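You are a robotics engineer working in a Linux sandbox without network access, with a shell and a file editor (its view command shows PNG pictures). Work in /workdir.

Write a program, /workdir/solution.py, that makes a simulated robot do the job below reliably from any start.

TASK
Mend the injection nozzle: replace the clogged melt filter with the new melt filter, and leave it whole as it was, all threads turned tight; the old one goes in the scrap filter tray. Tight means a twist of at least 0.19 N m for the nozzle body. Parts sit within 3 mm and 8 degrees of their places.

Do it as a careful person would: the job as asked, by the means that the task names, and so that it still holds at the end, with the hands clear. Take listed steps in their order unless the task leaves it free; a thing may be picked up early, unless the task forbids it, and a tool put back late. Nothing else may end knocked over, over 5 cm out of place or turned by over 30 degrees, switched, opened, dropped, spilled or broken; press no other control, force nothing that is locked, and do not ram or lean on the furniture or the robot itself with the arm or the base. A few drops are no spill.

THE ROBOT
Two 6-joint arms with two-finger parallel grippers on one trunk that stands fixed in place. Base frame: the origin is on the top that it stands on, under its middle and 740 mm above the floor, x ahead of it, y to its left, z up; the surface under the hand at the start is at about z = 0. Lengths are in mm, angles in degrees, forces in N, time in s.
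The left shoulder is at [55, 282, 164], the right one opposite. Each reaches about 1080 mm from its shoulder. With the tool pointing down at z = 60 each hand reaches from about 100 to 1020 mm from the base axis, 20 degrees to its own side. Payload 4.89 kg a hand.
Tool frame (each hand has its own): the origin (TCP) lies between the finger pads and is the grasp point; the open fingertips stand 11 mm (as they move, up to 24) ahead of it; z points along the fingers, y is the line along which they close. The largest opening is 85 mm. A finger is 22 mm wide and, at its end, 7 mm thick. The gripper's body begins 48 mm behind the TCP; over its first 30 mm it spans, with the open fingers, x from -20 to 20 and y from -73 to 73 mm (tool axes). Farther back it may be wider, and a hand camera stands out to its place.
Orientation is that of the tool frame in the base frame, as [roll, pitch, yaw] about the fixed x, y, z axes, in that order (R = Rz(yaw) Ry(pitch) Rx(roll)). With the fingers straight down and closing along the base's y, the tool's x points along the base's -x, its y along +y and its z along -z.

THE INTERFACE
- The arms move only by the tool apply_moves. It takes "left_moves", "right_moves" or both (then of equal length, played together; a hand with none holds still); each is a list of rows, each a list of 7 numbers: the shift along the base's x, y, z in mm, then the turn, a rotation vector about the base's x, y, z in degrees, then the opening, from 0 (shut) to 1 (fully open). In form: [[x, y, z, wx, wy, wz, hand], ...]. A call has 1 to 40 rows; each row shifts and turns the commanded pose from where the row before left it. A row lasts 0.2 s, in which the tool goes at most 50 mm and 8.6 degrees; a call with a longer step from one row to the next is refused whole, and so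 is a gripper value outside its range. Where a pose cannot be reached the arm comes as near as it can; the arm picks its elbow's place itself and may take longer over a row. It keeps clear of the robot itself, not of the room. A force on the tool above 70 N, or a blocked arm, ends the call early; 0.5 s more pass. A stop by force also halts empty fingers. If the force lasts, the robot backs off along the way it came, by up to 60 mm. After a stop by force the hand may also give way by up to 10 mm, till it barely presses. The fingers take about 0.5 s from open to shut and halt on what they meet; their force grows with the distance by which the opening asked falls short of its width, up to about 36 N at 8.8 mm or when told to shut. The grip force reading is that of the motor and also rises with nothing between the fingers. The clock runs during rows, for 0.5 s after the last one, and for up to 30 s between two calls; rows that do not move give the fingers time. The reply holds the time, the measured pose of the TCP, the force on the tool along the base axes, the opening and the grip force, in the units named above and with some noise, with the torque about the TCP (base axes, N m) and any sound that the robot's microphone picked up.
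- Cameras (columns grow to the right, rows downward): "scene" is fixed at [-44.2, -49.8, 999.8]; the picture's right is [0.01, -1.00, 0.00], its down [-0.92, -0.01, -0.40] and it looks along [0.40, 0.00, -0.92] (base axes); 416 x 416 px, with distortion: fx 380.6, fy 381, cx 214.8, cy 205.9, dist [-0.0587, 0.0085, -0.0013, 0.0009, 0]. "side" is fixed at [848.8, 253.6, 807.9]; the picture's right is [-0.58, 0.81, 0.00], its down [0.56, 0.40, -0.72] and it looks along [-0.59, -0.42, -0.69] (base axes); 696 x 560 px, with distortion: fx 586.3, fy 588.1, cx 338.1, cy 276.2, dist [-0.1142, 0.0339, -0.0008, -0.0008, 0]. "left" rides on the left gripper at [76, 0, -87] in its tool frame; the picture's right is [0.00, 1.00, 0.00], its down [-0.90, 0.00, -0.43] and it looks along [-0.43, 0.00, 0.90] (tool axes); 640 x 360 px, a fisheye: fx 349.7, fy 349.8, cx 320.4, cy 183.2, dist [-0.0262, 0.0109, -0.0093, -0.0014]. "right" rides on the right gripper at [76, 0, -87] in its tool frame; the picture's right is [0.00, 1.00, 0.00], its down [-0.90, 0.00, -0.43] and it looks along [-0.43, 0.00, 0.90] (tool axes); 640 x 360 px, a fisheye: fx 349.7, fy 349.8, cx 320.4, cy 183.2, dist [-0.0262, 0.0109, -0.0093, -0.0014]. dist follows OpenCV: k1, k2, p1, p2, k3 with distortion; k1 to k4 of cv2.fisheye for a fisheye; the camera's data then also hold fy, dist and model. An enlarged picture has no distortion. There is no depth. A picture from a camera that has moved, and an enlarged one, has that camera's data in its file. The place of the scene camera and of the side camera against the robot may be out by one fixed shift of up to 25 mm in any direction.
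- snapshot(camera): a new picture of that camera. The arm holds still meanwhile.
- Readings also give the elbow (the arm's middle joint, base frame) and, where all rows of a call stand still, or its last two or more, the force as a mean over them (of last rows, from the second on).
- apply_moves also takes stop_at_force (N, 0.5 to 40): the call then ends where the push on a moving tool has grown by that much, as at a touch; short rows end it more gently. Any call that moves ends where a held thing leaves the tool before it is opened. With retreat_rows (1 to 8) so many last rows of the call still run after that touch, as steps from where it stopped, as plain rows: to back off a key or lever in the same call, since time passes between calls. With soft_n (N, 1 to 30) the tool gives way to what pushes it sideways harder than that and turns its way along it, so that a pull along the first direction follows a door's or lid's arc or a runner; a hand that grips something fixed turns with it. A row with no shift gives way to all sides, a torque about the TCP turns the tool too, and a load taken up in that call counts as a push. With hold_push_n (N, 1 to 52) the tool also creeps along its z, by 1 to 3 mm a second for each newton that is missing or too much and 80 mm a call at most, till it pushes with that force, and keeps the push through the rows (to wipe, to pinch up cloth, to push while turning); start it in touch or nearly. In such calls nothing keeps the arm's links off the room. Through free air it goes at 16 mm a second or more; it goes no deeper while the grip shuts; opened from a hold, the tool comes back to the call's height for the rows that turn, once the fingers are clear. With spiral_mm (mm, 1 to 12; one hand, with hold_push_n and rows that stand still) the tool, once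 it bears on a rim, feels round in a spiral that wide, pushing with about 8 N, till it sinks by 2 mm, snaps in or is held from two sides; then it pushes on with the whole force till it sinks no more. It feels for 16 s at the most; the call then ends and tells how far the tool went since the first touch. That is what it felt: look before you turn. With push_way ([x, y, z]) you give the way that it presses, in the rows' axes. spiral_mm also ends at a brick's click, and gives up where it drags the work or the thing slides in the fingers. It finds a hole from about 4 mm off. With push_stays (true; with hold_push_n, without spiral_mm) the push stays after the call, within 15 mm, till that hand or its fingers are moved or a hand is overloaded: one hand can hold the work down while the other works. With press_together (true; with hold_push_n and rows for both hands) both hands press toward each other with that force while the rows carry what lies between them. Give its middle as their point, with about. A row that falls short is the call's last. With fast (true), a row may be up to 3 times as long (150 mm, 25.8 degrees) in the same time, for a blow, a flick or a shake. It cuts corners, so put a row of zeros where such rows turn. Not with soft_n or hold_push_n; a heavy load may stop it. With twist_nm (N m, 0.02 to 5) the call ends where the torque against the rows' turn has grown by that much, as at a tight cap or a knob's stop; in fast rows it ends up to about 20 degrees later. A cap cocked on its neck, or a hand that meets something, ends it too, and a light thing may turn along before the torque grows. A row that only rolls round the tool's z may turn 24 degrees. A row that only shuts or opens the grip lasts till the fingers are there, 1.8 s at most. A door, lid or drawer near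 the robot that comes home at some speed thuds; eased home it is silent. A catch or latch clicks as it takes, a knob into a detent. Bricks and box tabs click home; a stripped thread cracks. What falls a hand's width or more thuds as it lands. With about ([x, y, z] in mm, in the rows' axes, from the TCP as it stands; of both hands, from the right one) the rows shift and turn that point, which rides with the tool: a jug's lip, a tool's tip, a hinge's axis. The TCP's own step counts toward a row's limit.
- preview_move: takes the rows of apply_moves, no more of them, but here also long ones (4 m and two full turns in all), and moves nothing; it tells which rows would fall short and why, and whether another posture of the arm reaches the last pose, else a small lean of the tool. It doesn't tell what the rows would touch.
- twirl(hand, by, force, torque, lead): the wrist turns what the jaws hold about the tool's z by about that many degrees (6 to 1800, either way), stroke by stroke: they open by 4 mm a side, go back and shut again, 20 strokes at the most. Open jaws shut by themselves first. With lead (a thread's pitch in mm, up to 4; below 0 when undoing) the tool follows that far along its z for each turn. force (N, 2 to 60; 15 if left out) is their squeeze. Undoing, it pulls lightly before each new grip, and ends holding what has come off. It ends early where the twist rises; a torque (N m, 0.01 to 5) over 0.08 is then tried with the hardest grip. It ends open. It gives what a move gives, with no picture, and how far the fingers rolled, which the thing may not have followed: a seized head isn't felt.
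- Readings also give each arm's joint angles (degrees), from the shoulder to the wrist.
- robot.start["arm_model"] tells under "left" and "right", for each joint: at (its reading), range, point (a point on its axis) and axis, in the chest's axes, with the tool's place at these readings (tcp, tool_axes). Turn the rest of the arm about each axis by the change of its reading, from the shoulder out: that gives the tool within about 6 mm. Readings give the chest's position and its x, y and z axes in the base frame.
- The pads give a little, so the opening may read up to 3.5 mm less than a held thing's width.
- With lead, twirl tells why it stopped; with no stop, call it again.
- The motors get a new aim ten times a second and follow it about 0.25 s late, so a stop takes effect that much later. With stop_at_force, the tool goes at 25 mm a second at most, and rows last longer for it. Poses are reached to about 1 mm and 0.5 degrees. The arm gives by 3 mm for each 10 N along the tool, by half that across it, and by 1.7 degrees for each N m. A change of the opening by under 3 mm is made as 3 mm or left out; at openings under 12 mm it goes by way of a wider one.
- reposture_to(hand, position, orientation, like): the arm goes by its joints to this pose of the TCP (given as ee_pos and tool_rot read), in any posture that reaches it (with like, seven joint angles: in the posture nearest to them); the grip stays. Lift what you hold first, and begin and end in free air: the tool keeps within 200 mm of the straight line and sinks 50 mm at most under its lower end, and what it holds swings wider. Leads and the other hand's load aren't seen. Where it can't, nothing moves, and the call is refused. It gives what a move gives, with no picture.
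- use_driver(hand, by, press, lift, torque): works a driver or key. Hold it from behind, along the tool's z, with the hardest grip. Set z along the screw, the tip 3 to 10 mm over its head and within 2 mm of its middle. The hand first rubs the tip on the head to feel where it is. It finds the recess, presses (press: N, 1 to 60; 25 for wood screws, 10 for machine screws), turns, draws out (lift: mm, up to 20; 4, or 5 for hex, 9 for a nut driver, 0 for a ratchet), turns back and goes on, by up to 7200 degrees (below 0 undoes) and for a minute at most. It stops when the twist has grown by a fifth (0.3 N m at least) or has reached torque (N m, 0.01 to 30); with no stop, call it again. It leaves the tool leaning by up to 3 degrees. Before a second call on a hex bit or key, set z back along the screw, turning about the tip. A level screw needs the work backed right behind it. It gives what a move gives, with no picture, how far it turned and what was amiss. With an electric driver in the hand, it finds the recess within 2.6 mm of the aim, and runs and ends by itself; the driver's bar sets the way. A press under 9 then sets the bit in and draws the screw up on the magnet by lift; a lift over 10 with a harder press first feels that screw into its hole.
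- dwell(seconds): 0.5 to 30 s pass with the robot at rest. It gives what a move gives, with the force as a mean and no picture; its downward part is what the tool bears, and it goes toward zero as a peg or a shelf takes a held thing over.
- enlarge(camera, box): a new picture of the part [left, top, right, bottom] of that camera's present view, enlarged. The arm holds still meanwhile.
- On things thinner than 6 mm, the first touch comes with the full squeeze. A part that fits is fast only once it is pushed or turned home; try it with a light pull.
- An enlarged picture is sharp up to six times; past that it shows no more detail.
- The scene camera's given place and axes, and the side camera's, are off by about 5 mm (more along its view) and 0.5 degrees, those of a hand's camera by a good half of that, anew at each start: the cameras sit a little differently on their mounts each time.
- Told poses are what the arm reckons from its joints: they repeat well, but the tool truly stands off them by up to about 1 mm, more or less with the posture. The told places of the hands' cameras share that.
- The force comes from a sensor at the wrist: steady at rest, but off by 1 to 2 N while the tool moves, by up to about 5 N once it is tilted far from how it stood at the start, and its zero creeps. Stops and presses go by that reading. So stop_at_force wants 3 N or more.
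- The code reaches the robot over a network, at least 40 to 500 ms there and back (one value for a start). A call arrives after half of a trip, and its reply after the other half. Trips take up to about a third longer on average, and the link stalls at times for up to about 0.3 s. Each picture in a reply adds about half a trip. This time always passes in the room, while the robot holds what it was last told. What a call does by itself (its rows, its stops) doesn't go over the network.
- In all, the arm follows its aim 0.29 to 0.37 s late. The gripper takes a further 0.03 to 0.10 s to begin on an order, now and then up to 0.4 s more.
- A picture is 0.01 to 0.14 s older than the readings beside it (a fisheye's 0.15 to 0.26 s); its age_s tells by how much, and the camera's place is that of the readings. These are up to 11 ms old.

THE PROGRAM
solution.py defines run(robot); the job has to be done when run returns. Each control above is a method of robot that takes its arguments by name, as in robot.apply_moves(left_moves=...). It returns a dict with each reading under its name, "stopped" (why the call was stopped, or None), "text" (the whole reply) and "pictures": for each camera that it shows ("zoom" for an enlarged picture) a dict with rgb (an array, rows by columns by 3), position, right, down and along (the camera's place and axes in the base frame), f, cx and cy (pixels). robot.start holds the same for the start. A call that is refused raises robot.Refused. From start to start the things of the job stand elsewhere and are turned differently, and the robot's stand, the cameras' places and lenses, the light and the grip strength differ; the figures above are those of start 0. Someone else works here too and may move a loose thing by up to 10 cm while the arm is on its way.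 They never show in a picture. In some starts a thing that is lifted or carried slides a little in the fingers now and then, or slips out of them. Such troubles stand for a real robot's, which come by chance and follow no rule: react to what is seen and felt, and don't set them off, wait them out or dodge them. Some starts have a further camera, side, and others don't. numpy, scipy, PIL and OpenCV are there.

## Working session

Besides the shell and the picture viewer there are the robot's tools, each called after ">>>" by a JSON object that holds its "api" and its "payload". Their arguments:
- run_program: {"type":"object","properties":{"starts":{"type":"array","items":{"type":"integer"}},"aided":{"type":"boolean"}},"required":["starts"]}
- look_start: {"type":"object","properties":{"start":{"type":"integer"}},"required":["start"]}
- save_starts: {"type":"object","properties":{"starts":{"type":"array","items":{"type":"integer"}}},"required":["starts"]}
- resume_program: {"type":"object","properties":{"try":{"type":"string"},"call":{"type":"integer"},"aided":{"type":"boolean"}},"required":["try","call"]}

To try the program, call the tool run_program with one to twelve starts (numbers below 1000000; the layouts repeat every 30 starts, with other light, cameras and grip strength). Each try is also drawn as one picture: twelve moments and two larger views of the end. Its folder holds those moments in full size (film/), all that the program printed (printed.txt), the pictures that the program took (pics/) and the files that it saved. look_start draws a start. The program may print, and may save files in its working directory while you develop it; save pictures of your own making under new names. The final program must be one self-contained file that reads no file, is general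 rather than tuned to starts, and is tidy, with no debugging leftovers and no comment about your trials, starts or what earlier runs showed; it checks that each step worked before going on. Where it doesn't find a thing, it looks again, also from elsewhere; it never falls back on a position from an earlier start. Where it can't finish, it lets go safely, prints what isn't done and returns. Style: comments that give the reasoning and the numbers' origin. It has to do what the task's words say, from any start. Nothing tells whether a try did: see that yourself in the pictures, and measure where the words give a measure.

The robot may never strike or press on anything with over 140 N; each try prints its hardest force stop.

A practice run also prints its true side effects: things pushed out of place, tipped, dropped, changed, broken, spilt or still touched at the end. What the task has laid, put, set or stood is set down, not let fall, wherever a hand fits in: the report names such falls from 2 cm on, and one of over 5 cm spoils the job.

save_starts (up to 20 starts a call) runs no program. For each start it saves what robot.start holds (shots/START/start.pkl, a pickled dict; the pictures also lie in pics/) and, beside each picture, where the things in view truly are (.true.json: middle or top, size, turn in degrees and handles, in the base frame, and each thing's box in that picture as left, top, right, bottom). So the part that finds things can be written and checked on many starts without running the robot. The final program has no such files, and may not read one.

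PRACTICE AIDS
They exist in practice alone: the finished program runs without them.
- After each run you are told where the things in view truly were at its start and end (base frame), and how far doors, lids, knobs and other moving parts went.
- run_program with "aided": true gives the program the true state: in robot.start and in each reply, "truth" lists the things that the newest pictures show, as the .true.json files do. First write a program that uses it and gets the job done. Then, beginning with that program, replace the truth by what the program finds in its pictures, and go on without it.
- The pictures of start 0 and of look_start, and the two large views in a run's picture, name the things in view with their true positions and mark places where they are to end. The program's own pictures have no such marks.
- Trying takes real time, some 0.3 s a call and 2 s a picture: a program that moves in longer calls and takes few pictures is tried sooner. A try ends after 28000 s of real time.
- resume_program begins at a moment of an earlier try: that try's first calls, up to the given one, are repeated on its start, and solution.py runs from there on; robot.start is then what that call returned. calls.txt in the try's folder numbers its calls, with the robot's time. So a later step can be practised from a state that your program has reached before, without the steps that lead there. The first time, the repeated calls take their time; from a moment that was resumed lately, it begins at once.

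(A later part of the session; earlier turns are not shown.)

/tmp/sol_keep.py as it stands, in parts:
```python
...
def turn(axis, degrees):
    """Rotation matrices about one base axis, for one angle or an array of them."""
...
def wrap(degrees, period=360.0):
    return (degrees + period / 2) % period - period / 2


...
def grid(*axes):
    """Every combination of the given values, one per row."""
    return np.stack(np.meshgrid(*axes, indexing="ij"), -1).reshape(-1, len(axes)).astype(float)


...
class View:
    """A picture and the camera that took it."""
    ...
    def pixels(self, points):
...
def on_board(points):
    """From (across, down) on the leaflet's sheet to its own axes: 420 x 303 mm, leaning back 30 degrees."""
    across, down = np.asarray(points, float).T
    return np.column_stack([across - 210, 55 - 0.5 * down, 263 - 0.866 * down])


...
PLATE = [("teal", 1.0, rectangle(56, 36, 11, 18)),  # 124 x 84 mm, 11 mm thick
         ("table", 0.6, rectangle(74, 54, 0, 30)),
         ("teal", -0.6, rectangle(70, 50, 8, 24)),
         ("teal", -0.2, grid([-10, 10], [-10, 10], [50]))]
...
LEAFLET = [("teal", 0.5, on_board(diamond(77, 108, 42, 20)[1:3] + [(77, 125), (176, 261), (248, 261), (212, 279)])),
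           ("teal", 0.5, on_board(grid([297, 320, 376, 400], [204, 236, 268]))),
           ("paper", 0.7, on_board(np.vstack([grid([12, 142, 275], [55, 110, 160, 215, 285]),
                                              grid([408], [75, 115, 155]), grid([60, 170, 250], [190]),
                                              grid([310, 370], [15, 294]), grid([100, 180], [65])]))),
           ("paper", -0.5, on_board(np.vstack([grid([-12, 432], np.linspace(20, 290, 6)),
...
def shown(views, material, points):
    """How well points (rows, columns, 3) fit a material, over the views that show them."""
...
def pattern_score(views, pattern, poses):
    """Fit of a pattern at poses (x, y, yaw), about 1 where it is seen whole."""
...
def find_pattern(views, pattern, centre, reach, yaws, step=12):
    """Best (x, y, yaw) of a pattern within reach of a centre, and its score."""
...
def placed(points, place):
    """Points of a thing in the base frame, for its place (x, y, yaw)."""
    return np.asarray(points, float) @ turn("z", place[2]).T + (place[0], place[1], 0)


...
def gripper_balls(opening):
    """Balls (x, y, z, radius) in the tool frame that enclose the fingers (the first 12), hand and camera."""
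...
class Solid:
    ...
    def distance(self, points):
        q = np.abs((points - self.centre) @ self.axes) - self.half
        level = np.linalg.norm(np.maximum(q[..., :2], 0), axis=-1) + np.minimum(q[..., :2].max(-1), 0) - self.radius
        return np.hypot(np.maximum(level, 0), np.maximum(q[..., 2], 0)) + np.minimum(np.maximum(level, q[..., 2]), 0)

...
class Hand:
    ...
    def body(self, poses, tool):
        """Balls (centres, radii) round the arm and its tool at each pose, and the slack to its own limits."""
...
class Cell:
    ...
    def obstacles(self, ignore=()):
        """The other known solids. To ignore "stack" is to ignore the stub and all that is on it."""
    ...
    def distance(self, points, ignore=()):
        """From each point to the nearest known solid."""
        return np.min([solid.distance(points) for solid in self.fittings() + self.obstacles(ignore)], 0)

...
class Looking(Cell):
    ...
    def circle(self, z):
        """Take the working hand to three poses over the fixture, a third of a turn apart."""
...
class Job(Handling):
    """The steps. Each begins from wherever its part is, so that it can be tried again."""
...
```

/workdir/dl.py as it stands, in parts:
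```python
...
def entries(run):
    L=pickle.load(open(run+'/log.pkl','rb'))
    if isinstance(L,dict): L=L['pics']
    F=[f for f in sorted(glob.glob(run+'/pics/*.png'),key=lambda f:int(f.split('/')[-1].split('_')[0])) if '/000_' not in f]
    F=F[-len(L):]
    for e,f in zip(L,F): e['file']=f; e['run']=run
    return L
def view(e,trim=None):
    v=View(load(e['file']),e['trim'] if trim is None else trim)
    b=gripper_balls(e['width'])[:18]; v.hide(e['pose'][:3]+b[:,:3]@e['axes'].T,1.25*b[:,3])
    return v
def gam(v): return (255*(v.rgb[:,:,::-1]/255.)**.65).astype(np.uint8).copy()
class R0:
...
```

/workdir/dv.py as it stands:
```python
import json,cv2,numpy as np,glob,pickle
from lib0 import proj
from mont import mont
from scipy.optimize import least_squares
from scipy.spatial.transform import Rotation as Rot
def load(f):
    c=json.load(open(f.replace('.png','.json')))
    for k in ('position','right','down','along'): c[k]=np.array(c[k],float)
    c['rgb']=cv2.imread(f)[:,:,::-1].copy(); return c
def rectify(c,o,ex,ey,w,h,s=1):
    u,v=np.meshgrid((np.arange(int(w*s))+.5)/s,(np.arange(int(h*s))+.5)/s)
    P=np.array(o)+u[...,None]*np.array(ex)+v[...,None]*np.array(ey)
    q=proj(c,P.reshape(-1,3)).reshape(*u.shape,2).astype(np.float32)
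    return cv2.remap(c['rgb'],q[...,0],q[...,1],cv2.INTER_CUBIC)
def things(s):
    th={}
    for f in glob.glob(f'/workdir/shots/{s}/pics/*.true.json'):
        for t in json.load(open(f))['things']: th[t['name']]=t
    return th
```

```bash
cd /workdir && grep -h " leaflet \[" runs/020_start*/log.txt | cut -c1-120; cat > t11.py <<'E'
from dl import *
import pickle
j=Job(R0); h=j.hands[0]
S=pickle.load(open('runs/020_start11/states.pkl','rb'))
print(S.keys()); est=S[43]['job']['leaflet']; print(est)
P=np.array([(731.1,233.6,25.1,-154.4,0),(730.2,234.5,41.2,-154.4,0)])
tool=gripper_balls(43)
c,r,s=h.body(P,tool)
names=['col']*3+['sh']*3+['upper']*8+['elb']*3+['fore']*12+['fore2']*12+['w1']*4+['w2']*3+['tool']*len(tool)
for lf in (est,(582,279,76)):
    j.leaflet=np.array(lf,float)
    for so in j.obstacles()[2:4]:
        d=so.distance(c)-r
        for k in range(2):
            i=d[k].argmin(); print(lf,names[i],i,d[k,i],c[k,i],r[i])
E
python3 t11.py; python3 - <<'E'
from PIL import Image
a=[Image.open('/workdir/runs/020_start11/film/'+f) for f in ('03_78s.png','04_96s.png')]
print(a[0].size)
w=Image.new('RGB',(1400,700))
for i,x in enumerate(a): w.paste(x.crop((100,60,380,340)).resize((700,700),Image.LANCZOS),(700*i,0))
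w.save('/tmp/m.png')
E
```

```text
#12 t=13 leaflet [611.5 -68.  282.5] 0.64   TRUE [608.0, -67.0, 133.0] yaw -77.0 tilt 0
#12 t=13 leaflet [565.4 -69.3 255. ] 0.81   TRUE [556.0, -71.0, 133.0] yaw -103.0 tilt 0
#12 t=16 leaflet [575.  281.5  73.8] 0.84   TRUE [582.0, 279.0, 133.0] yaw 76.0 tilt 0
#12 t=16 leaflet [479.5  16.  290. ] 0.85   TRUE [474.0, 15.0, 133.0] yaw -70.0 tilt 0
#12 t=14 leaflet [370.6  -2.6 275. ] 0.86   TRUE [366.0, -1.0, 133.0] yaw -85.0 tilt 0
#12 t=13 leaflet [458.5  36.  258.8] 0.90   TRUE [452.0, 36.0, 133.0] yaw -100.0 tilt 0
#12 t=14 leaflet [560.8 -38.8 286.9] 0.82   TRUE [553.0, -42.0, 133.0] yaw -71.0 tilt 0
#12 t=14 leaflet [457.5  98.  286.2] 0.86   TRUE [451.0, 94.0, 133.0] yaw -73.0 tilt 0
#12 t=19 leaflet [474.   -6.   86.2] 0.44   TRUE [454.0, -36.0, 133.0] yaw -77.0 tilt 0
#12 t=16 leaflet [632.5  70.5 101.2] 0.88   TRUE [639.0, 73.0, 133.0] yaw 101.0 tilt 0
#12 t=13 leaflet [ 545.  -143.   273.8] 0.55   TRUE [541.0, -141.0, 133.0] yaw -85.0 tilt 0
#12 t=16 leaflet [510.5 133.5 278.8] 0.89   TRUE [503.0, 136.0, 133.0] yaw -81.0 tilt 0
dict_keys([0, 27, 43, 77, 95, 111, 159, 177])
[575.   277.75  76.  ]
[575.   277.75  76.  ] fore 26 11.982144068496524 [583.53 372.41 308.72] 43.63636363636364
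[575.   277.75  76.  ] fore 26 22.015948374846275 [581.21 373.23 323.03] 43.63636363636364
[575.   277.75  76.  ] w1 41 77.5057220130094 [641.21 367.95 267.1 ] 44.0
[575.   277.75  76.  ] tool 71 92.69146250613713 [692.32 216.35 146.2 ] 26.0
(582, 279, 76) fore 26 7.887887379630222 [583.53 372.41 308.72] 43.63636363636364
(582, 279, 76) fore 26 18.83968106751656 [581.21 373.23 323.03] 43.63636363636364
(582, 279, 76) w1 41 75.93719760346087 [641.21 367.95 267.1 ] 44.0
(582, 279, 76) tool 71 86.20179479170471 [692.32 216.35 146.2 ] 26.0
(640, 400)
```

View /tmp/m.png

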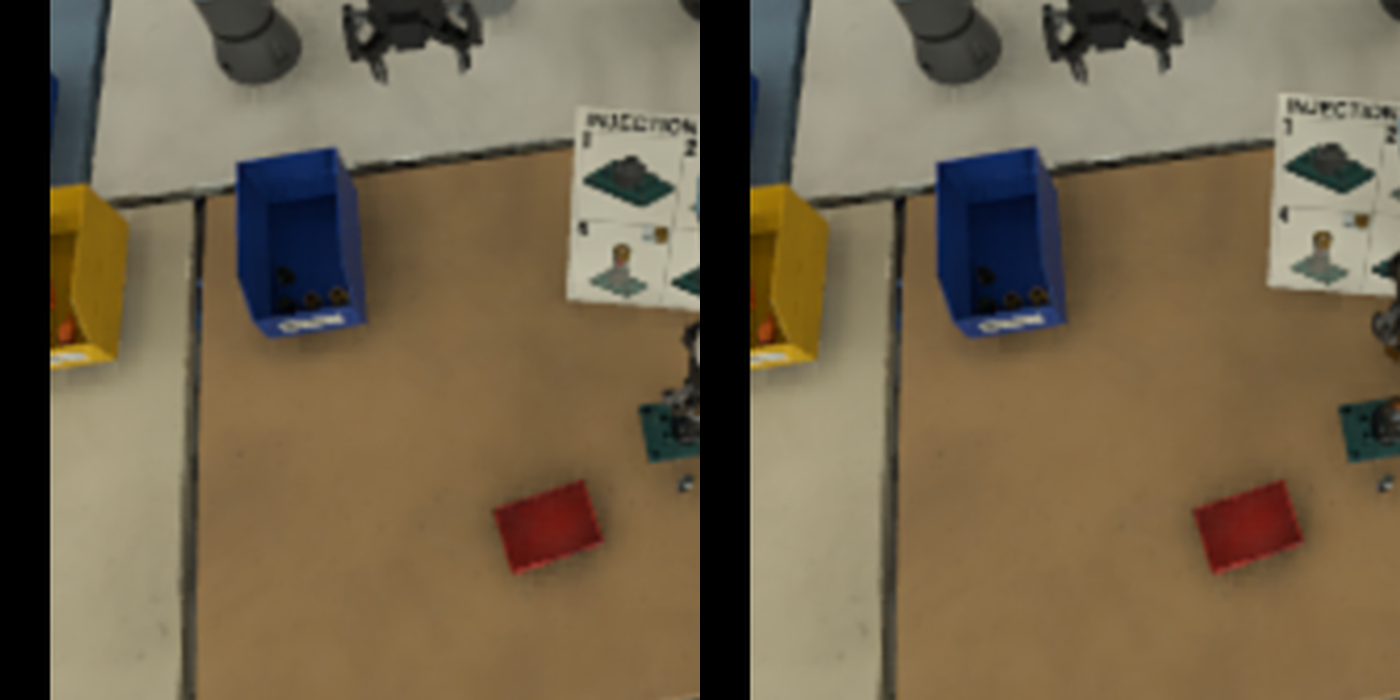

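```bash
cd /workdir && sed -n 1,14p runs/020_start6/log.txt | cut -c1-160; cat src/a_base.py; python3 - <<'E'
from dl import *
ims=[]
for run in ('runs/020_start6',):
    es=entries(run)
    for e in es[:6]:
        if e['name']=='snapshot': ims.append(cv2.resize(cv2.imread(e['file']),(640,360)))
    import glob
    f=glob.glob(run+'/pics/000_scene.png') or glob.glob('shots/6/pics/000_scene.png')
    s=cv2.imread(f[0]); c=np.zeros((360,640,3),np.uint8); c[:360,:360]=cv2.resize(s,(360,360)); ims.append(c)
cv2.imwrite('/tmp/m.png',np.vstack([np.hstack(ims[:2]),np.hstack(ims[2:4])]))
E
```

```text
#0 t=0 STEP find_things
#0 t=0 travel left [ 254.5   45.   300.  -164.1    0. ] room 9.08 need 8.08 tries 0 wait 0 start 12.00
#4 t=6 travel left [254.5  45.  300.  -44.1   0. ] room 9.06 need 8.06 tries 0 wait 0 start 9.06
#8 t=13 travel left [254.5  45.  300.   75.9   0. ] room 8.67 need 7.67 tries 0 wait 0 start 8.67
#12 t=19 leaflet [474.   -6.   86.2] 0.44   TRUE [454.0, -36.0, 133.0] yaw -77.0 tilt 0
#12 t=19 travel left [246.5  64.  195.   77.1   0. ] room 12.00 need 11.00 tries 0 wait 0 start 12.00
#15 t=23 travel left [246.5  64.  195.  -42.9   0. ] room 12.00 need 11.00 tries 0 wait 0 start 12.00
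#18 t=29 travel left [ 246.5   64.   195.  -162.9    0. ] room 12.00 need 11.00 tries 0 wait 0 start 12.00
#21 t=34 calibrated left [-1.8 -2.1  5.9  0.4  0.3  0. ] [249.4  60.1  89.9] 0.19
#21 t=34 terminal 180.00 0.50   TRUE [247.0, 60.0, 78.0] yaw -90.0 tilt 0
#21 t=34 tray [131.9 190.1  82.5] 0.86   TRUE [130.0, 190.0, 4.0] yaw -98.0 tilt None
#21 t=34 candidate [255.4 -20.9  23.    0.   90.    0.3]
#21 t=34 travel left [ 255.4  -20.9  163.  -170.     0. ] room 12.00 need 11.00 tries 0 wait 0 start 12.00
#24 t=52 travel left [255.4 -20.9 163.  -20.    0. ] room 12.00 need 11.00 tries 0 wait 0 start 12.00
import contextlib
import itertools
import math

import cv2
import numpy as np
from scipy.optimize import least_squares
from scipy.spatial.transform import Rotation

UP = np.array([0.0, 0.0, 1.0])


class Failed(Exception):
    """A step that could not be done; the text says which."""


def turn(axis, degrees):
    """Rotation matrices about one base axis, for one angle or an array of them."""
    a = np.radians(np.asarray(degrees, float))
    i, j = {"x": (1, 2), "y": (2, 0), "z": (0, 1)}[axis]
    m = np.zeros(a.shape + (3, 3)) + np.eye(3)
    m[..., i, i] = m[..., j, j] = np.cos(a)
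    m[..., j, i] = np.sin(a)
    m[..., i, j] = -np.sin(a)
    return m


def wrap(degrees, period=360.0):
    return (degrees + period / 2) % period - period / 2


def bearing(axis):
    """Compass direction of a unit vector, and its angle from the upright."""
    return np.degrees([math.atan2(axis[1], axis[0]), math.acos(axis[2])])


def ramp(x, low, high):
    return np.clip((x - low) / (high - low), 0.0, 1.0)


def grid(*axes):
    """Every combination of the given values, one per row."""
    return np.stack(np.meshgrid(*axes, indexing="ij"), -1).reshape(-1, len(axes)).astype(float)


def span(reach, step):
    n = int(round(reach / step))
    return np.arange(-n, n + 1) * float(step)


class View:
    """A picture and the camera that took it."""

    def __init__(self, data, trim=np.zeros(6)):
        self.data = data
        self.rgb = np.asarray(data["rgb"])
        self.clear = np.ones(self.rgb.shape[:2], np.float32)
        self.maps = {}
        self.retrim(trim)

    def retrim(self, trim):
        """Correct the told place of the camera: a shift (mm) and a turn (degrees) in its own axes."""
        axes = np.column_stack([self.data[k] for k in ("right", "down", "along")]).astype(float)
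        self.origin = np.asarray(self.data["position"], float) + axes @ trim[:3]
        self.axes = axes @ Rotation.from_rotvec(trim[3:], degrees=True).as_matrix()

    def pixels(self, points):
        d = self.data
        p = (np.asarray(points, np.float32) - self.origin.astype(np.float32)) @ self.axes.astype(np.float32)
        x, y, z = p[..., 0], p[..., 1], np.maximum(p[..., 2], 1.0)
        k = [float(c) for c in d.get("dist", ())]
        if d.get("model") == "fisheye":
            r = np.maximum(np.hypot(x, y), 1e-6)
            t = np.arctan2(r, z)
            s = np.minimum(t * t, 1.5)
            gain = t * (1 + s * (k[0] + s * (k[1] + s * (k[2] + s * k[3])))) / r
            a, b = x * gain, y * gain
        else:
            a, b = x / z, y / z
            if k:
                s = np.minimum(a * a + b * b, 1.5)  # the polynomial folds back far outside the picture
                gain = 1 + s * (k[0] + s * (k[1] + s * k[4]))
                a, b = (a * gain + 2 * k[2] * a * b + k[3] * (s + 2 * a * a),
                        b * gain + 2 * k[3] * a * b + k[2] * (s + 2 * b * b))
        return np.stack([d["f"] * a + d["cx"], d.get("fy", d["f"]) * b + d["cy"]], -1).astype(np.float32)

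    def scale(self, point):
        """Pixels per mm at a point."""
        offset = np.asarray(point, float) - self.origin
        return self.data["f"] / (np.linalg.norm(offset) if self.data.get("model") else offset @ self.axes[:, 2])

    def hide(self, centres, radii):
        """Mark what these balls cover as not worth looking at."""
        depth = (centres - self.origin) @ self.axes[:, 2]
        uv = self.pixels(centres)
        sizes = self.data["f"] * radii / np.maximum(depth, 1)
        for (u, v), size in zip(uv[depth > 30], sizes[depth > 30]):
            cv2.circle(self.clear, (int(u), int(v)), int(size), 0, -1)

    @staticmethod
    def read(image, uv):
        """Values of an image at pixel positions of shape (rows, columns, 2); 0 outside it."""
        return np.concatenate([cv2.remap(image, np.ascontiguousarray(uv[i:i + 30000]), None, cv2.INTER_LINEAR)
                               for i in range(0, len(uv), 30000)])  # the most rows that OpenCV takes

    def colour(self, name):
        """How well each pixel fits a material, 0 to 1.

        Log ratios of the channels do not change with exposure or shadow. In (red/green, green/blue)
        the teal paint lies near (-0.7, 0.05), the red tray near (1.5, 0.2), paper near (0.03, 0.05)
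        and the brown table near (0.28, 0.45); the ramps lie about halfway between these.
        """
        if "teal" not in self.maps:
            r, g, b = np.log(cv2.GaussianBlur(self.rgb.astype(np.float32), (0, 0), 0.8) + 6).transpose(2, 0, 1)
            rg, gb = r - g, g - b
            brown = (rg > 0.12) & (rg < 0.55) & (gb > 0.22) & (gb < 0.8)
            rg0, gb0, g0 = (np.median(c[brown]) if brown.mean() > 0.02 else c0
                            for c, c0 in ((rg, 0.28), (gb, 0.45), (g, 4.6)))
            # The table is the widest brown thing in view, so it also tells the colour cast.
            rg, gb = rg - rg0 + 0.28, gb - gb0 + 0.45
            lit = ramp(g - g0, -1.5, -1.0)
            self.maps.update(
                redness=rg,
                white=ramp(b - g0 + gb0, 0.1, 0.8) * ramp(-np.abs(rg + gb - 0.2), -0.5, -0.3),
                teal=ramp(-rg, 0.08, 0.3) * ramp(gb, -0.35, -0.15) * ramp(g0 - g, -0.3, 0.0),
                red=ramp(rg, 0.65, 0.95) * ramp(-gb, -0.9, -0.6),
                paper=ramp(-np.abs(rg + gb - 0.1), -0.4, -0.25) * ramp(g - g0, -0.4, 0.0),
                table=ramp(-np.hypot(rg - 0.28, 0.7 * (gb - 0.45)), -0.26, -0.14) * lit)
            self.maps["foreign"] = 1 - np.max([self.maps[k] for k in ("table", "teal", "red")], 0)
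        return self.maps[name].astype(np.float32)

    def edges(self, blur):
        """Edge map as (cos, sin) of twice the gradient's angle, scaled from 0 (flat) to 1 (a stark edge)."""
        blur = round(max(0.7, blur), 1)
        if blur not in self.maps:
            image = np.log(cv2.GaussianBlur(self.rgb.astype(np.float32), (0, 0), blur) + 12)
            gx, gy = (cv2.Sobel(image, cv2.CV_32F, *order) * (blur / 8) for order in ((1, 0), (0, 1)))
            xx, yy, xy = (gx * gx).sum(2), (gy * gy).sum(2), (gx * gy).sum(2)
            strength = np.sqrt(xx + yy) + 1e-6
            gain = 1 / (strength * (strength + 0.08))  # a step of about 12 % in brightness counts half
            self.maps[blur] = np.dstack([(xx - yy) * gain, 2 * xy * gain]).astype(np.float32)
        return self.maps[blur]

    def along_edges(self, points, tangents, blur):
        """Agreement (-1 to 1) of the picture's edges with lines through points, and how far each is in sight."""
        uv = self.pixels(points)
        du, dv = np.moveaxis(self.pixels(points + 0.3 * tangents) - uv, -1, 0)
        cos, sin = np.moveaxis(self.read(self.edges(blur), uv), -1, 0)
        return (cos * (dv * dv - du * du) - sin * 2 * du * dv) / (du * du + dv * dv + 1e-9), self.read(self.clear, uv)
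```

View /tmp/m.png

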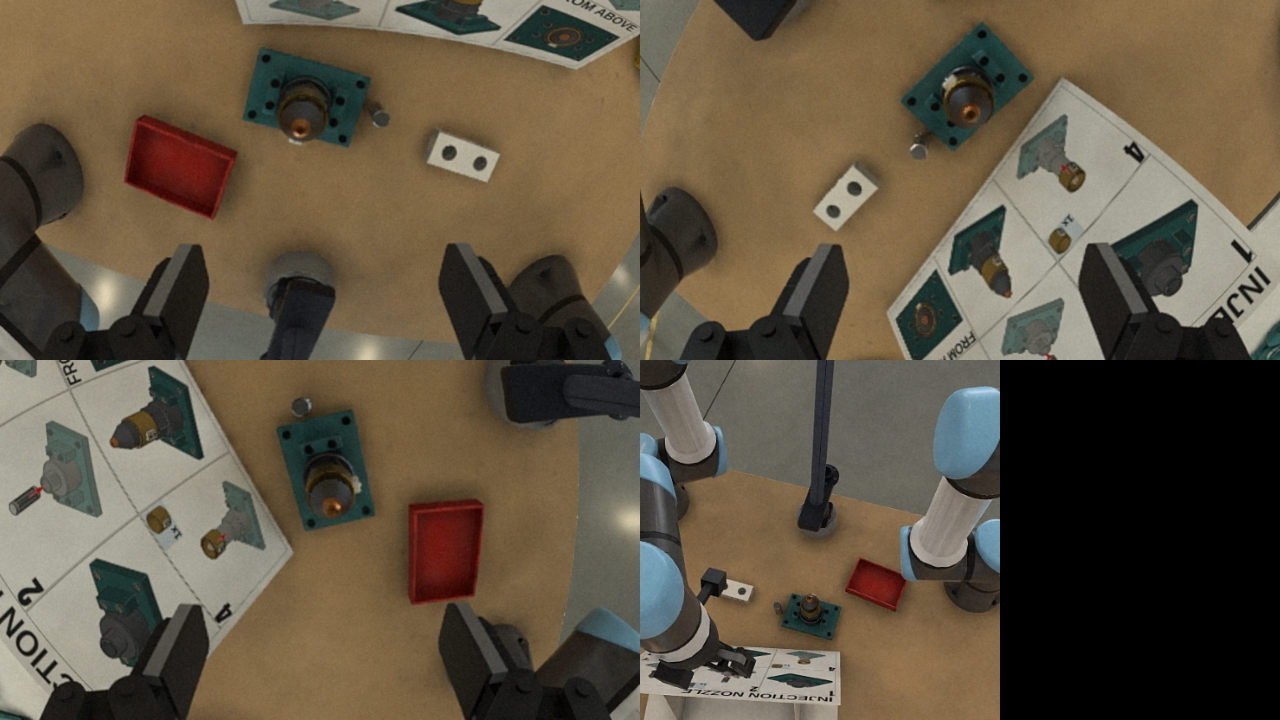

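```bash
cd /workdir && cat > t12.py <<'E'
from dl import *
import sys,time,json
for run in sorted(glob.glob('runs/020_start*')):
    try: es=entries(run)
    except Exception as ex: print(run,'no log'); continue
    n=run.split('start')[1]
    ov=[view(e) for e in es if e['name']=='snapshot'][:3]
    st=pickle.load(open(f'shots/{n}/start.pkl','rb'))
    first=View(st['pictures']['scene'])
    T={t['name']:t for t in json.load(open(f'shots/{n}/pics/000_scene.true.json'))['things']}
    t=T['nozzle leaflet']; b=T['nozzle body']['centre']
    tp=np.array([*t['centre'][:2],t['yaw']]); tp[:2]+=(turn('z',tp[2])@[0,6,0])[:2]
    rough,_=find_pattern([first],PLATE,(550,0),540,np.arange(0,180,20)); first.origin[:2]+=np.array(b[:2])-rough[:2]
    per=[pattern_score([v],LEAFLET,tp[None])[0] for v in ov+[first]]
    terms=[shown(ov+[first],m,placed(p,tp)[None]).mean() for m,w,p in LEAFLET]
    t0=time.time(); f=find_pattern(ov+[first],LEAFLET,b,420,np.arange(0,360,10),20)
    print(n,np.array(per),'all %.2f'%pattern_score(ov+[first],LEAFLET,tp[None])[0],np.array(terms),'found',f[0]-tp,'%.2f'%f[1],'%.1fs'%(time.time()-t0))
E
python3 t12.py
```

```text
1 [0.4  0.2  0.   0.65] all 0.60 [0.55 0.43 1.   0.34] found [  1.15  -1.85 358.25] 0.65 1.2s
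10 [0.51 0.39 0.12 0.76] all 0.79 [0.94 0.56 0.99 0.19] found [ -1.85  -2.65 359.25] 0.81 1.1s
11 [0.5  0.   0.53 0.8 ] all 0.80 [0.98 0.6  1.   0.25] found [ 3.82 -0.45 -1.  ] 0.83 1.1s
14 [0.55 0.51 0.   0.82] all 0.85 [1.   0.68 1.   0.18] found [  0.36  -2.05 360.  ] 0.85 1.2s
18 [0.62 0.68 0.49 0.82] all 0.85 [0.99 0.68 0.98 0.15] found [ -1.98   2.98 358.75] 0.86 1.2s
runs/020_start2 no log
3 [0.57 0.23 0.   0.76] all 0.82 [0.98 0.69 1.   0.3 ] found [  1.33   2.55 358.5 ] 0.82 1.2s
4 [ 0.59  0.62 -0.07  0.87] all 0.86 [0.94 0.75 1.   0.16] found [  3.26   1.75 359.25] 0.87 1.1s
6 [0.14 0.41 0.46 0.15] all 0.40 [0.59 0.12 0.74 0.41] found [ -2.35  -7.85 360.75] 0.52 1.6s
7 [0.56 0.21 0.51 0.84] all 0.87 [0.99 0.7  1.   0.13] found [ 1.89 -1.86  0.25] 0.88 1.1s
runs/020_start8 no log
9 [0.39 0.59 0.   0.82] all 0.87 [0.99 0.64 1.   0.07] found [ -1.43  -1.94 361.  ] 0.87 1.2s
```

```bash
cd /workdir && cat > t13.py <<'E'
from dl import *
import sys,time,json
ims=[]
for run in ('runs/020_start6','runs/020_start1'):
    es=entries(run)
    n=run.split('start')[1]
    ov=[view(e) for e in es if e['name']=='snapshot'][:3]
    st=pickle.load(open(f'shots/{n}/start.pkl','rb'))
    first=View(st['pictures']['scene'])
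    T={t['name']:t for t in json.load(open(f'shots/{n}/pics/000_scene.true.json'))['things']}
    t=T['nozzle leaflet']; b=T['nozzle body']['centre']; print(t)
    tp=np.array([*t['centre'][:2],t['yaw']]); tp[:2]+=(turn('z',tp[2])@[0,6,0])[:2]
    rough,_=find_pattern([first],PLATE,(550,0),540,np.arange(0,180,20)); first.origin[:2]+=np.array(b[:2])-rough[:2]
    for v in ov[:2]+[first]:
        im=gam(v)
        for (m,w,p),col in zip(LEAFLET,[(0,255,0),(255,255,0),(255,0,0),(0,0,255)]):
            for x,y in v.pixels(placed(p,tp)): cv2.circle(im,(int(x),int(y)),2,col,-1)
        c=np.zeros((360,640,3),np.uint8)
        if im.shape[0]!=360: im=cv2.resize(im,(int(im.shape[1]*360/im.shape[0]),360))
        c[:,:min(640,im.shape[1])]=im[:,:640]; ims.append(c)
cv2.imwrite('/tmp/m.png',np.hstack([np.vstack(ims[:3]),np.vstack(ims[3:])]))
E
python3 t13.py
```

```text
{'name': 'nozzle leaflet', 'centre': [454.0, -36.0, 133.0], 'size': [420.0, 193.0, 265.0], 'yaw': -77.0, 'tilt': 0, 'foot_top_z': [0.0, 265.0], 'box': [-3, 329, 232, 425]}
{'name': 'nozzle leaflet', 'centre': [608.0, -67.0, 133.0], 'size': [420.0, 193.0, 265.0], 'yaw': -77.0, 'tilt': 0, 'foot_top_z': [0.0, 265.0], 'box': [119, 45, 290, 197]}
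```

View /tmp/m.png

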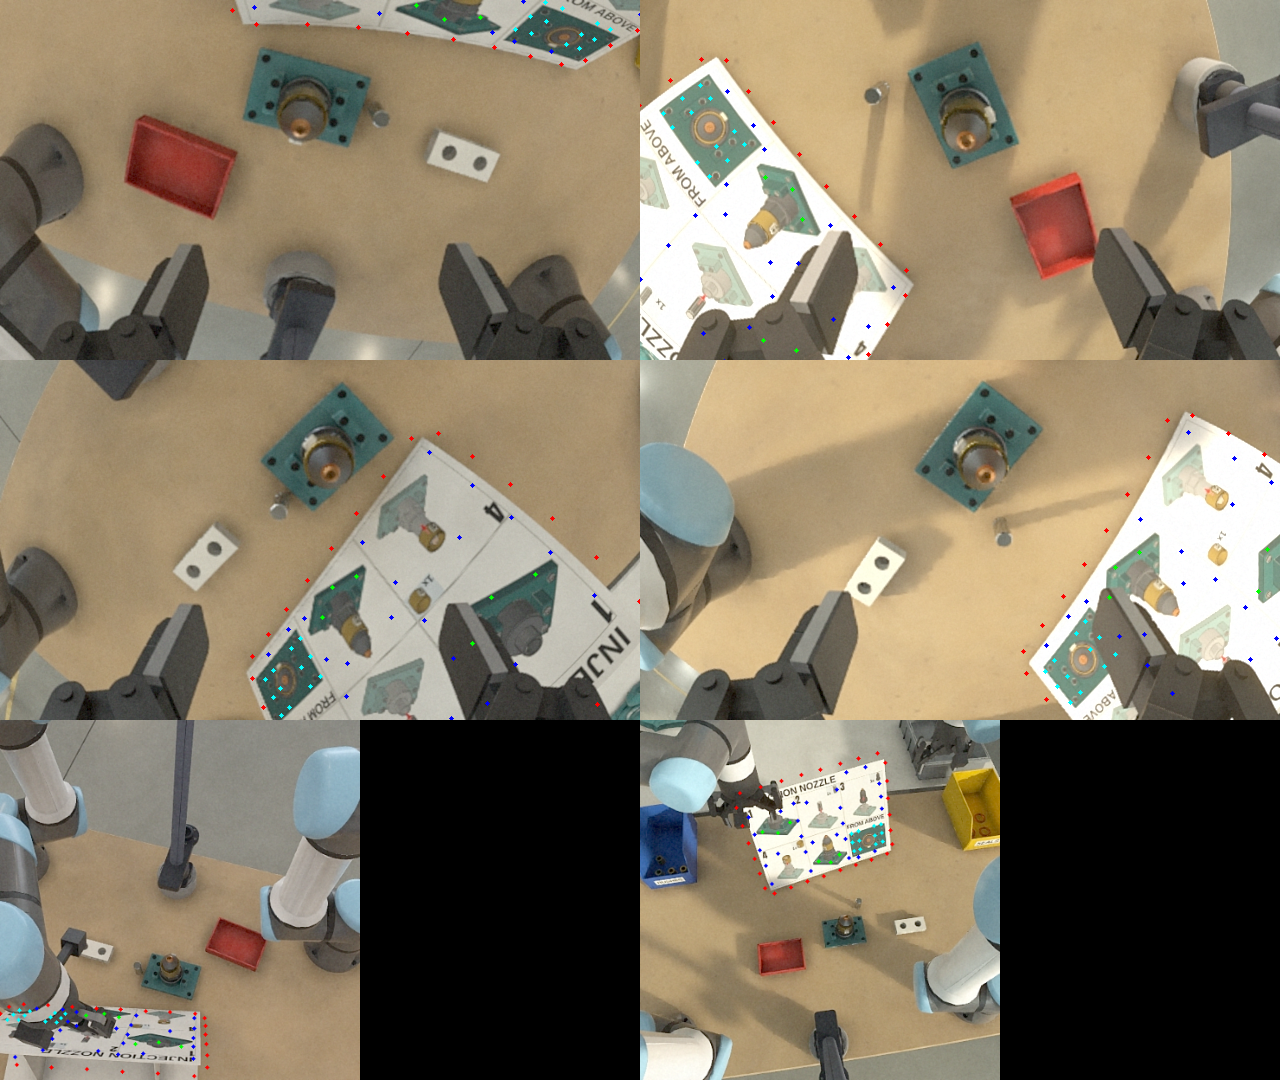

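```bash
cd /workdir && ls runs/*/log.pkl | wc -l; cat > t12.py <<'E'
from dl import *
import sys,time,json
PRINT=on_board(np.vstack([[(35,108),(119,108),(77,125),(176,261),(248,261),(212,279)],grid([297,320,376,400],[204,236,268])]))
BLANK=LEAFLET[2][2]; OUT=LEAFLET[3][2]
V={'old':LEAFLET,
 'A':[("teal",0.3,PRINT),("paper",-0.5,PRINT),("paper",1,BLANK),("paper",-0.5,OUT)],
 'B':[("teal",0.3,PRINT),("paper",-0.4,PRINT),("paper",0.8,BLANK),("paper",-0.3,OUT),("table",0.3,on_board(grid(np.linspace(10,410,8),[325])))]}
seen=set()
for run in sorted(glob.glob('runs/*_start*'))[::-1]:
    try: es=entries(run)
    except Exception as ex: continue
    n=run.split('start')[1]
    if n in seen or not es or 'survey' not in es[0].get('by',[]): continue
    seen.add(n)
    ov=[view(e) for e in es if e['name']=='snapshot'][:3]
    st=pickle.load(open(f'shots/{n}/start.pkl','rb'))
    first=View(st['pictures']['scene'])
    T={t['name']:t for t in json.load(open(f'shots/{n}/pics/000_scene.true.json'))['things']}
    t=T['nozzle leaflet']; b=T['nozzle body']['centre']
    tp=np.array([*t['centre'][:2],t['yaw']])
    rough,_=find_pattern([first],PLATE,(550,0),540,np.arange(0,180,20)); first.origin[:2]+=np.array(b[:2])-rough[:2]
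    out=[n]
    for k,pat in V.items():
      for vs in ([ov+[first]] if k=='old' else [ov+[first],ov]):
        f=find_pattern(vs,pat,b,420,np.arange(0,360,10),20)
        e=f[0]-tp; e[2]=wrap(e[2]); e[:2]=(turn('z',-tp[2])@[*e[:2],0])[:2]
        out.append('%s %4.0f %4.0f %4.0f %.2f |'%(k,*e,f[1]))
    print(*out)
E
python3 t12.py
```

```text
26
9 old    2    4    1 0.87 | A    2    4   -0 0.90 | A    2    6    0 0.65 | B    2    4   -0 0.92 | B    3    7   -0 0.70 |
7 old   -2    4    0 0.88 | A   -0    2   -1 0.92 | A   -0    2    0 0.73 | B   -0    2   -1 0.93 | B   -0    2    0 0.79 |
6 old    7    2    1 0.52 | A  135 -600  154 0.42 | A    2    1   -0 0.75 | B    7   -0   -0 0.60 | B    2    1   -0 0.81 |
4 old   -1   10   -1 0.87 | A   -1    7   -1 0.90 | A    3    3   -0 0.76 | B    0    4    0 0.92 | B    3    3   -1 0.81 |
3 old   -2    8   -2 0.82 | A   -2    8   -2 0.83 | A   -8    7   -2 0.69 | B   -2    8   -3 0.89 | B   -8    7   -2 0.77 |
18 old   -3    4   -1 0.86 | A    2    1    1 0.90 | A   -1    2    1 0.89 | B   -3    2    0 0.92 | B   -3    4    0 0.91 |
14 old    2    6    0 0.85 | A    1    3   -1 0.88 | A   -3    7   -1 0.78 | B    1    3   -1 0.91 | B   -4    5    0 0.83 |
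11 old    0    2   -1 0.83 | A    0    2   -1 0.86 | A   -1    7    2 0.73 | B    0    2   -1 0.90 | B   -1    7    2 0.80 |
10 old    3    5   -1 0.81 | A    1    2   -1 0.86 | A   -8    7   -3 0.78 | B    1    4   -1 0.89 | B   -8    7   -3 0.83 |
1 old    2    7   -2 0.65 | A   -2   -0   -2 0.61 | A   -4    1   -2 0.47 | B   -1    2   -2 0.71 | B   -4    1   -2 0.58 |
5 old   -3    2    0 0.83 | A   -4   -0    0 0.87 | A   -4   -0    0 0.79 | B   -4   -0    0 0.90 | B   -4   -0    0 0.83 |
29 old    3    1   -2 0.82 | A    4   -2   -1 0.83 | A    4   -2   -1 0.86 | B    4   -2   -1 0.88 | B    4   -2   -1 0.89 |
25 old    1    3    0 0.87 | A   -2    4   -1 0.89 | A   -4    4   -1 0.77 | B   -2    4   -1 0.90 | B   -4    4   -1 0.82 |
13 old    0    1    1 0.89 | A   -2    1    1 0.86 | A   -7    3   -0 0.78 | B   -2    1    1 0.89 | B   -7    3   -0 0.83 |
0 old   -6    6   -2 0.92 | A   -3    4   -0 0.96 | A   -0    4   -0 0.79 | B   -5    4   -0 0.96 | B   -0    4   -0 0.83 |
```

```bash
cd /workdir && python3 - <<'E'
import json,glob,pickle,numpy as np
for n in range(30):
    T=[]
    for f in glob.glob(f'shots/{n}/pics/*.true.json'): T+=json.load(open(f))['things']
    b=[t for t in T if t['name']=='nozzle body'][0]['centre']
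    D={}
    for t in T:
        c=t.get('centre',t.get('top')); d=np.hypot(c[0]-b[0],c[1]-b[1])
        D[t['name']]=min(D.get(t['name'],1e9),round(d))
    print(n,b[:2],{k[:9]:v for k,v in D.items() if k not in('nozzle body','heater band','brass bush','sealing ring')})
for run in sorted(glob.glob('runs/020*')):
    try: S=pickle.load(open(run+'/states.pkl','rb'))
    except Exception: continue
    print(run,S[max(S)]['job']['block'])
E
```

```text
0 [300.0, -40.0] {'new melt ': 82, 'scrap': 173, 'nozzle le': 184, 'parts bin': 627}
1 [300.0, -90.0] {'new melt ': 96, 'scrap': 198, 'nozzle le': 309, 'parts bin': 627, 'scrap fil': 198, 'filter bl': 200}
2 [250.0, 10.0] {'new melt ': 112, 'scrap': 190, 'nozzle le': 204, 'parts bin': 627, 'filter bl': 200}
3 [250.0, -40.0] {'new melt ': 81, 'scrap': 266, 'nozzle le': 303, 'parts bin': 627}
4 [250.0, 10.0] {'new melt ': 113, 'scrap': 183, 'nozzle le': 218, 'filter bl': 200, 'parts bin': 627}
5 [850.0, 190.0] {'new melt ': 258, 'scrap': 205, 'nozzle le': 227, 'parts bin': 627}
6 [250.0, 60.0] {'new melt ': 79, 'scrap': 177, 'parts bin': 627, 'nozzle le': 225}
7 [850.0, 190.0] {'new melt ': 83, 'scrap': 280, 'nozzle le': 241, 'parts bin': 627}
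8 [250.0, -140.0] {'new melt ': 97, 'scrap': 279, 'nozzle le': 291, 'parts bin': 627}
9 [300.0, 10.0] {'new melt ': 107, 'scrap': 171, 'nozzle le': 239, 'parts bin': 627, 'filter bl': 200}
10 [300.0, -40.0] {'new melt ': 178, 'scrap': 185, 'parts bin': 627, 'nozzle le': 258}
11 [850.0, 190.0] {'new melt ': 83, 'scrap': 239, 'nozzle le': 282, 'parts bin': 627}
12 [750.0, 190.0] {'new melt ': 109, 'scrap': 254, 'nozzle le': 290, 'scrap fil': 254, 'parts bin': 627}
13 [850.0, 190.0] {'new melt ': 99, 'scrap': 212, 'parts bin': 627, 'nozzle le': 191}
14 [200.0, 10.0] {'new melt ': 196, 'scrap': 206, 'nozzle le': 274}
15 [850.0, 190.0] {'new melt ': 98, 'scrap': 244, 'nozzle le': 190, 'parts bin': 627, 'filter bl': 200}
16 [250.0, -90.0] {'new melt ': 91, 'scrap': 220, 'nozzle le': 290}
17 [250.0, 10.0] {'new melt ': 140, 'scrap': 192, 'parts bin': 627, 'nozzle le': 300, 'filter bl': 200}
18 [200.0, -40.0] {'new melt ': 97, 'scrap': 255, 'nozzle le': 171, 'parts bin': 627}
19 [300.0, -140.0] {'new melt ': 81, 'scrap': 170, 'nozzle le': 287, 'parts bin': 627}
20 [300.0, -40.0] {'new melt ': 130, 'scrap': 172, 'parts bin': 627, 'nozzle le': 279, 'filter bl': 200}
21 [300.0, -40.0] {'new melt ': 72, 'scrap': 260, 'nozzle le': 309, 'filter bl': 200, 'parts bin': 627}
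22 [300.0, -140.0] {'new melt ': 116, 'scrap': 271, 'nozzle le': 263, 'scrap fil': 271, 'filter bl': 200}
23 [250.0, -90.0] {'new melt ': 65, 'scrap': 246, 'nozzle le': 226}
24 [250.0, -90.0] {'new melt ': 88, 'scrap': 208, 'nozzle le': 302, 'parts bin': 627}
25 [300.0, -140.0] {'new melt ': 252, 'scrap': 252, 'nozzle le': 198, 'parts bin': 627, 'filter bl': 200}
26 [300.0, -40.0] {'new melt ': 86, 'scrap': 223, 'nozzle le': 190, 'parts bin': 627, 'filter bl': 200}
27 [250.0, -90.0] {'new melt ': 105, 'scrap': 219, 'nozzle le': 277, 'parts bin': 627}
28 [300.0, -90.0] {'new melt ': 107, 'scrap': 223, 'nozzle le': 184, 'filter bl': 200}
29 [250.0, -140.0] {'new melt ': 102, 'scrap': 223, 'nozzle le': 179, 'parts bin': 627}
runs/020_start1 [ 286.40510622 -287.26309178   90.        ]
runs/020_start10 [ 289.99180871 -235.39426156   90.        ]
runs/020_start11 [858.76577228 386.8912872   90.        ]
runs/020_start14 [ 189.02222979 -186.7568927    90.        ]
runs/020_start18 [ 189.01049764 -239.14763455   90.        ]
runs/020_start2 None
runs/020_start3 [ 239.61591656 -237.77295881   90.        ]
runs/020_start4 [ 239.02805452 -190.46918843   90.        ]
runs/020_start6 [ 238.12111291 -138.66575236   90.        ]
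runs/020_start7 [858.46050477 387.18475506  90.        ]
runs/020_start8 [ 240.51394516 -338.07032479   90.        ]
runs/020_start9 [ 290.06967175 -187.13759442   90.        ]
```

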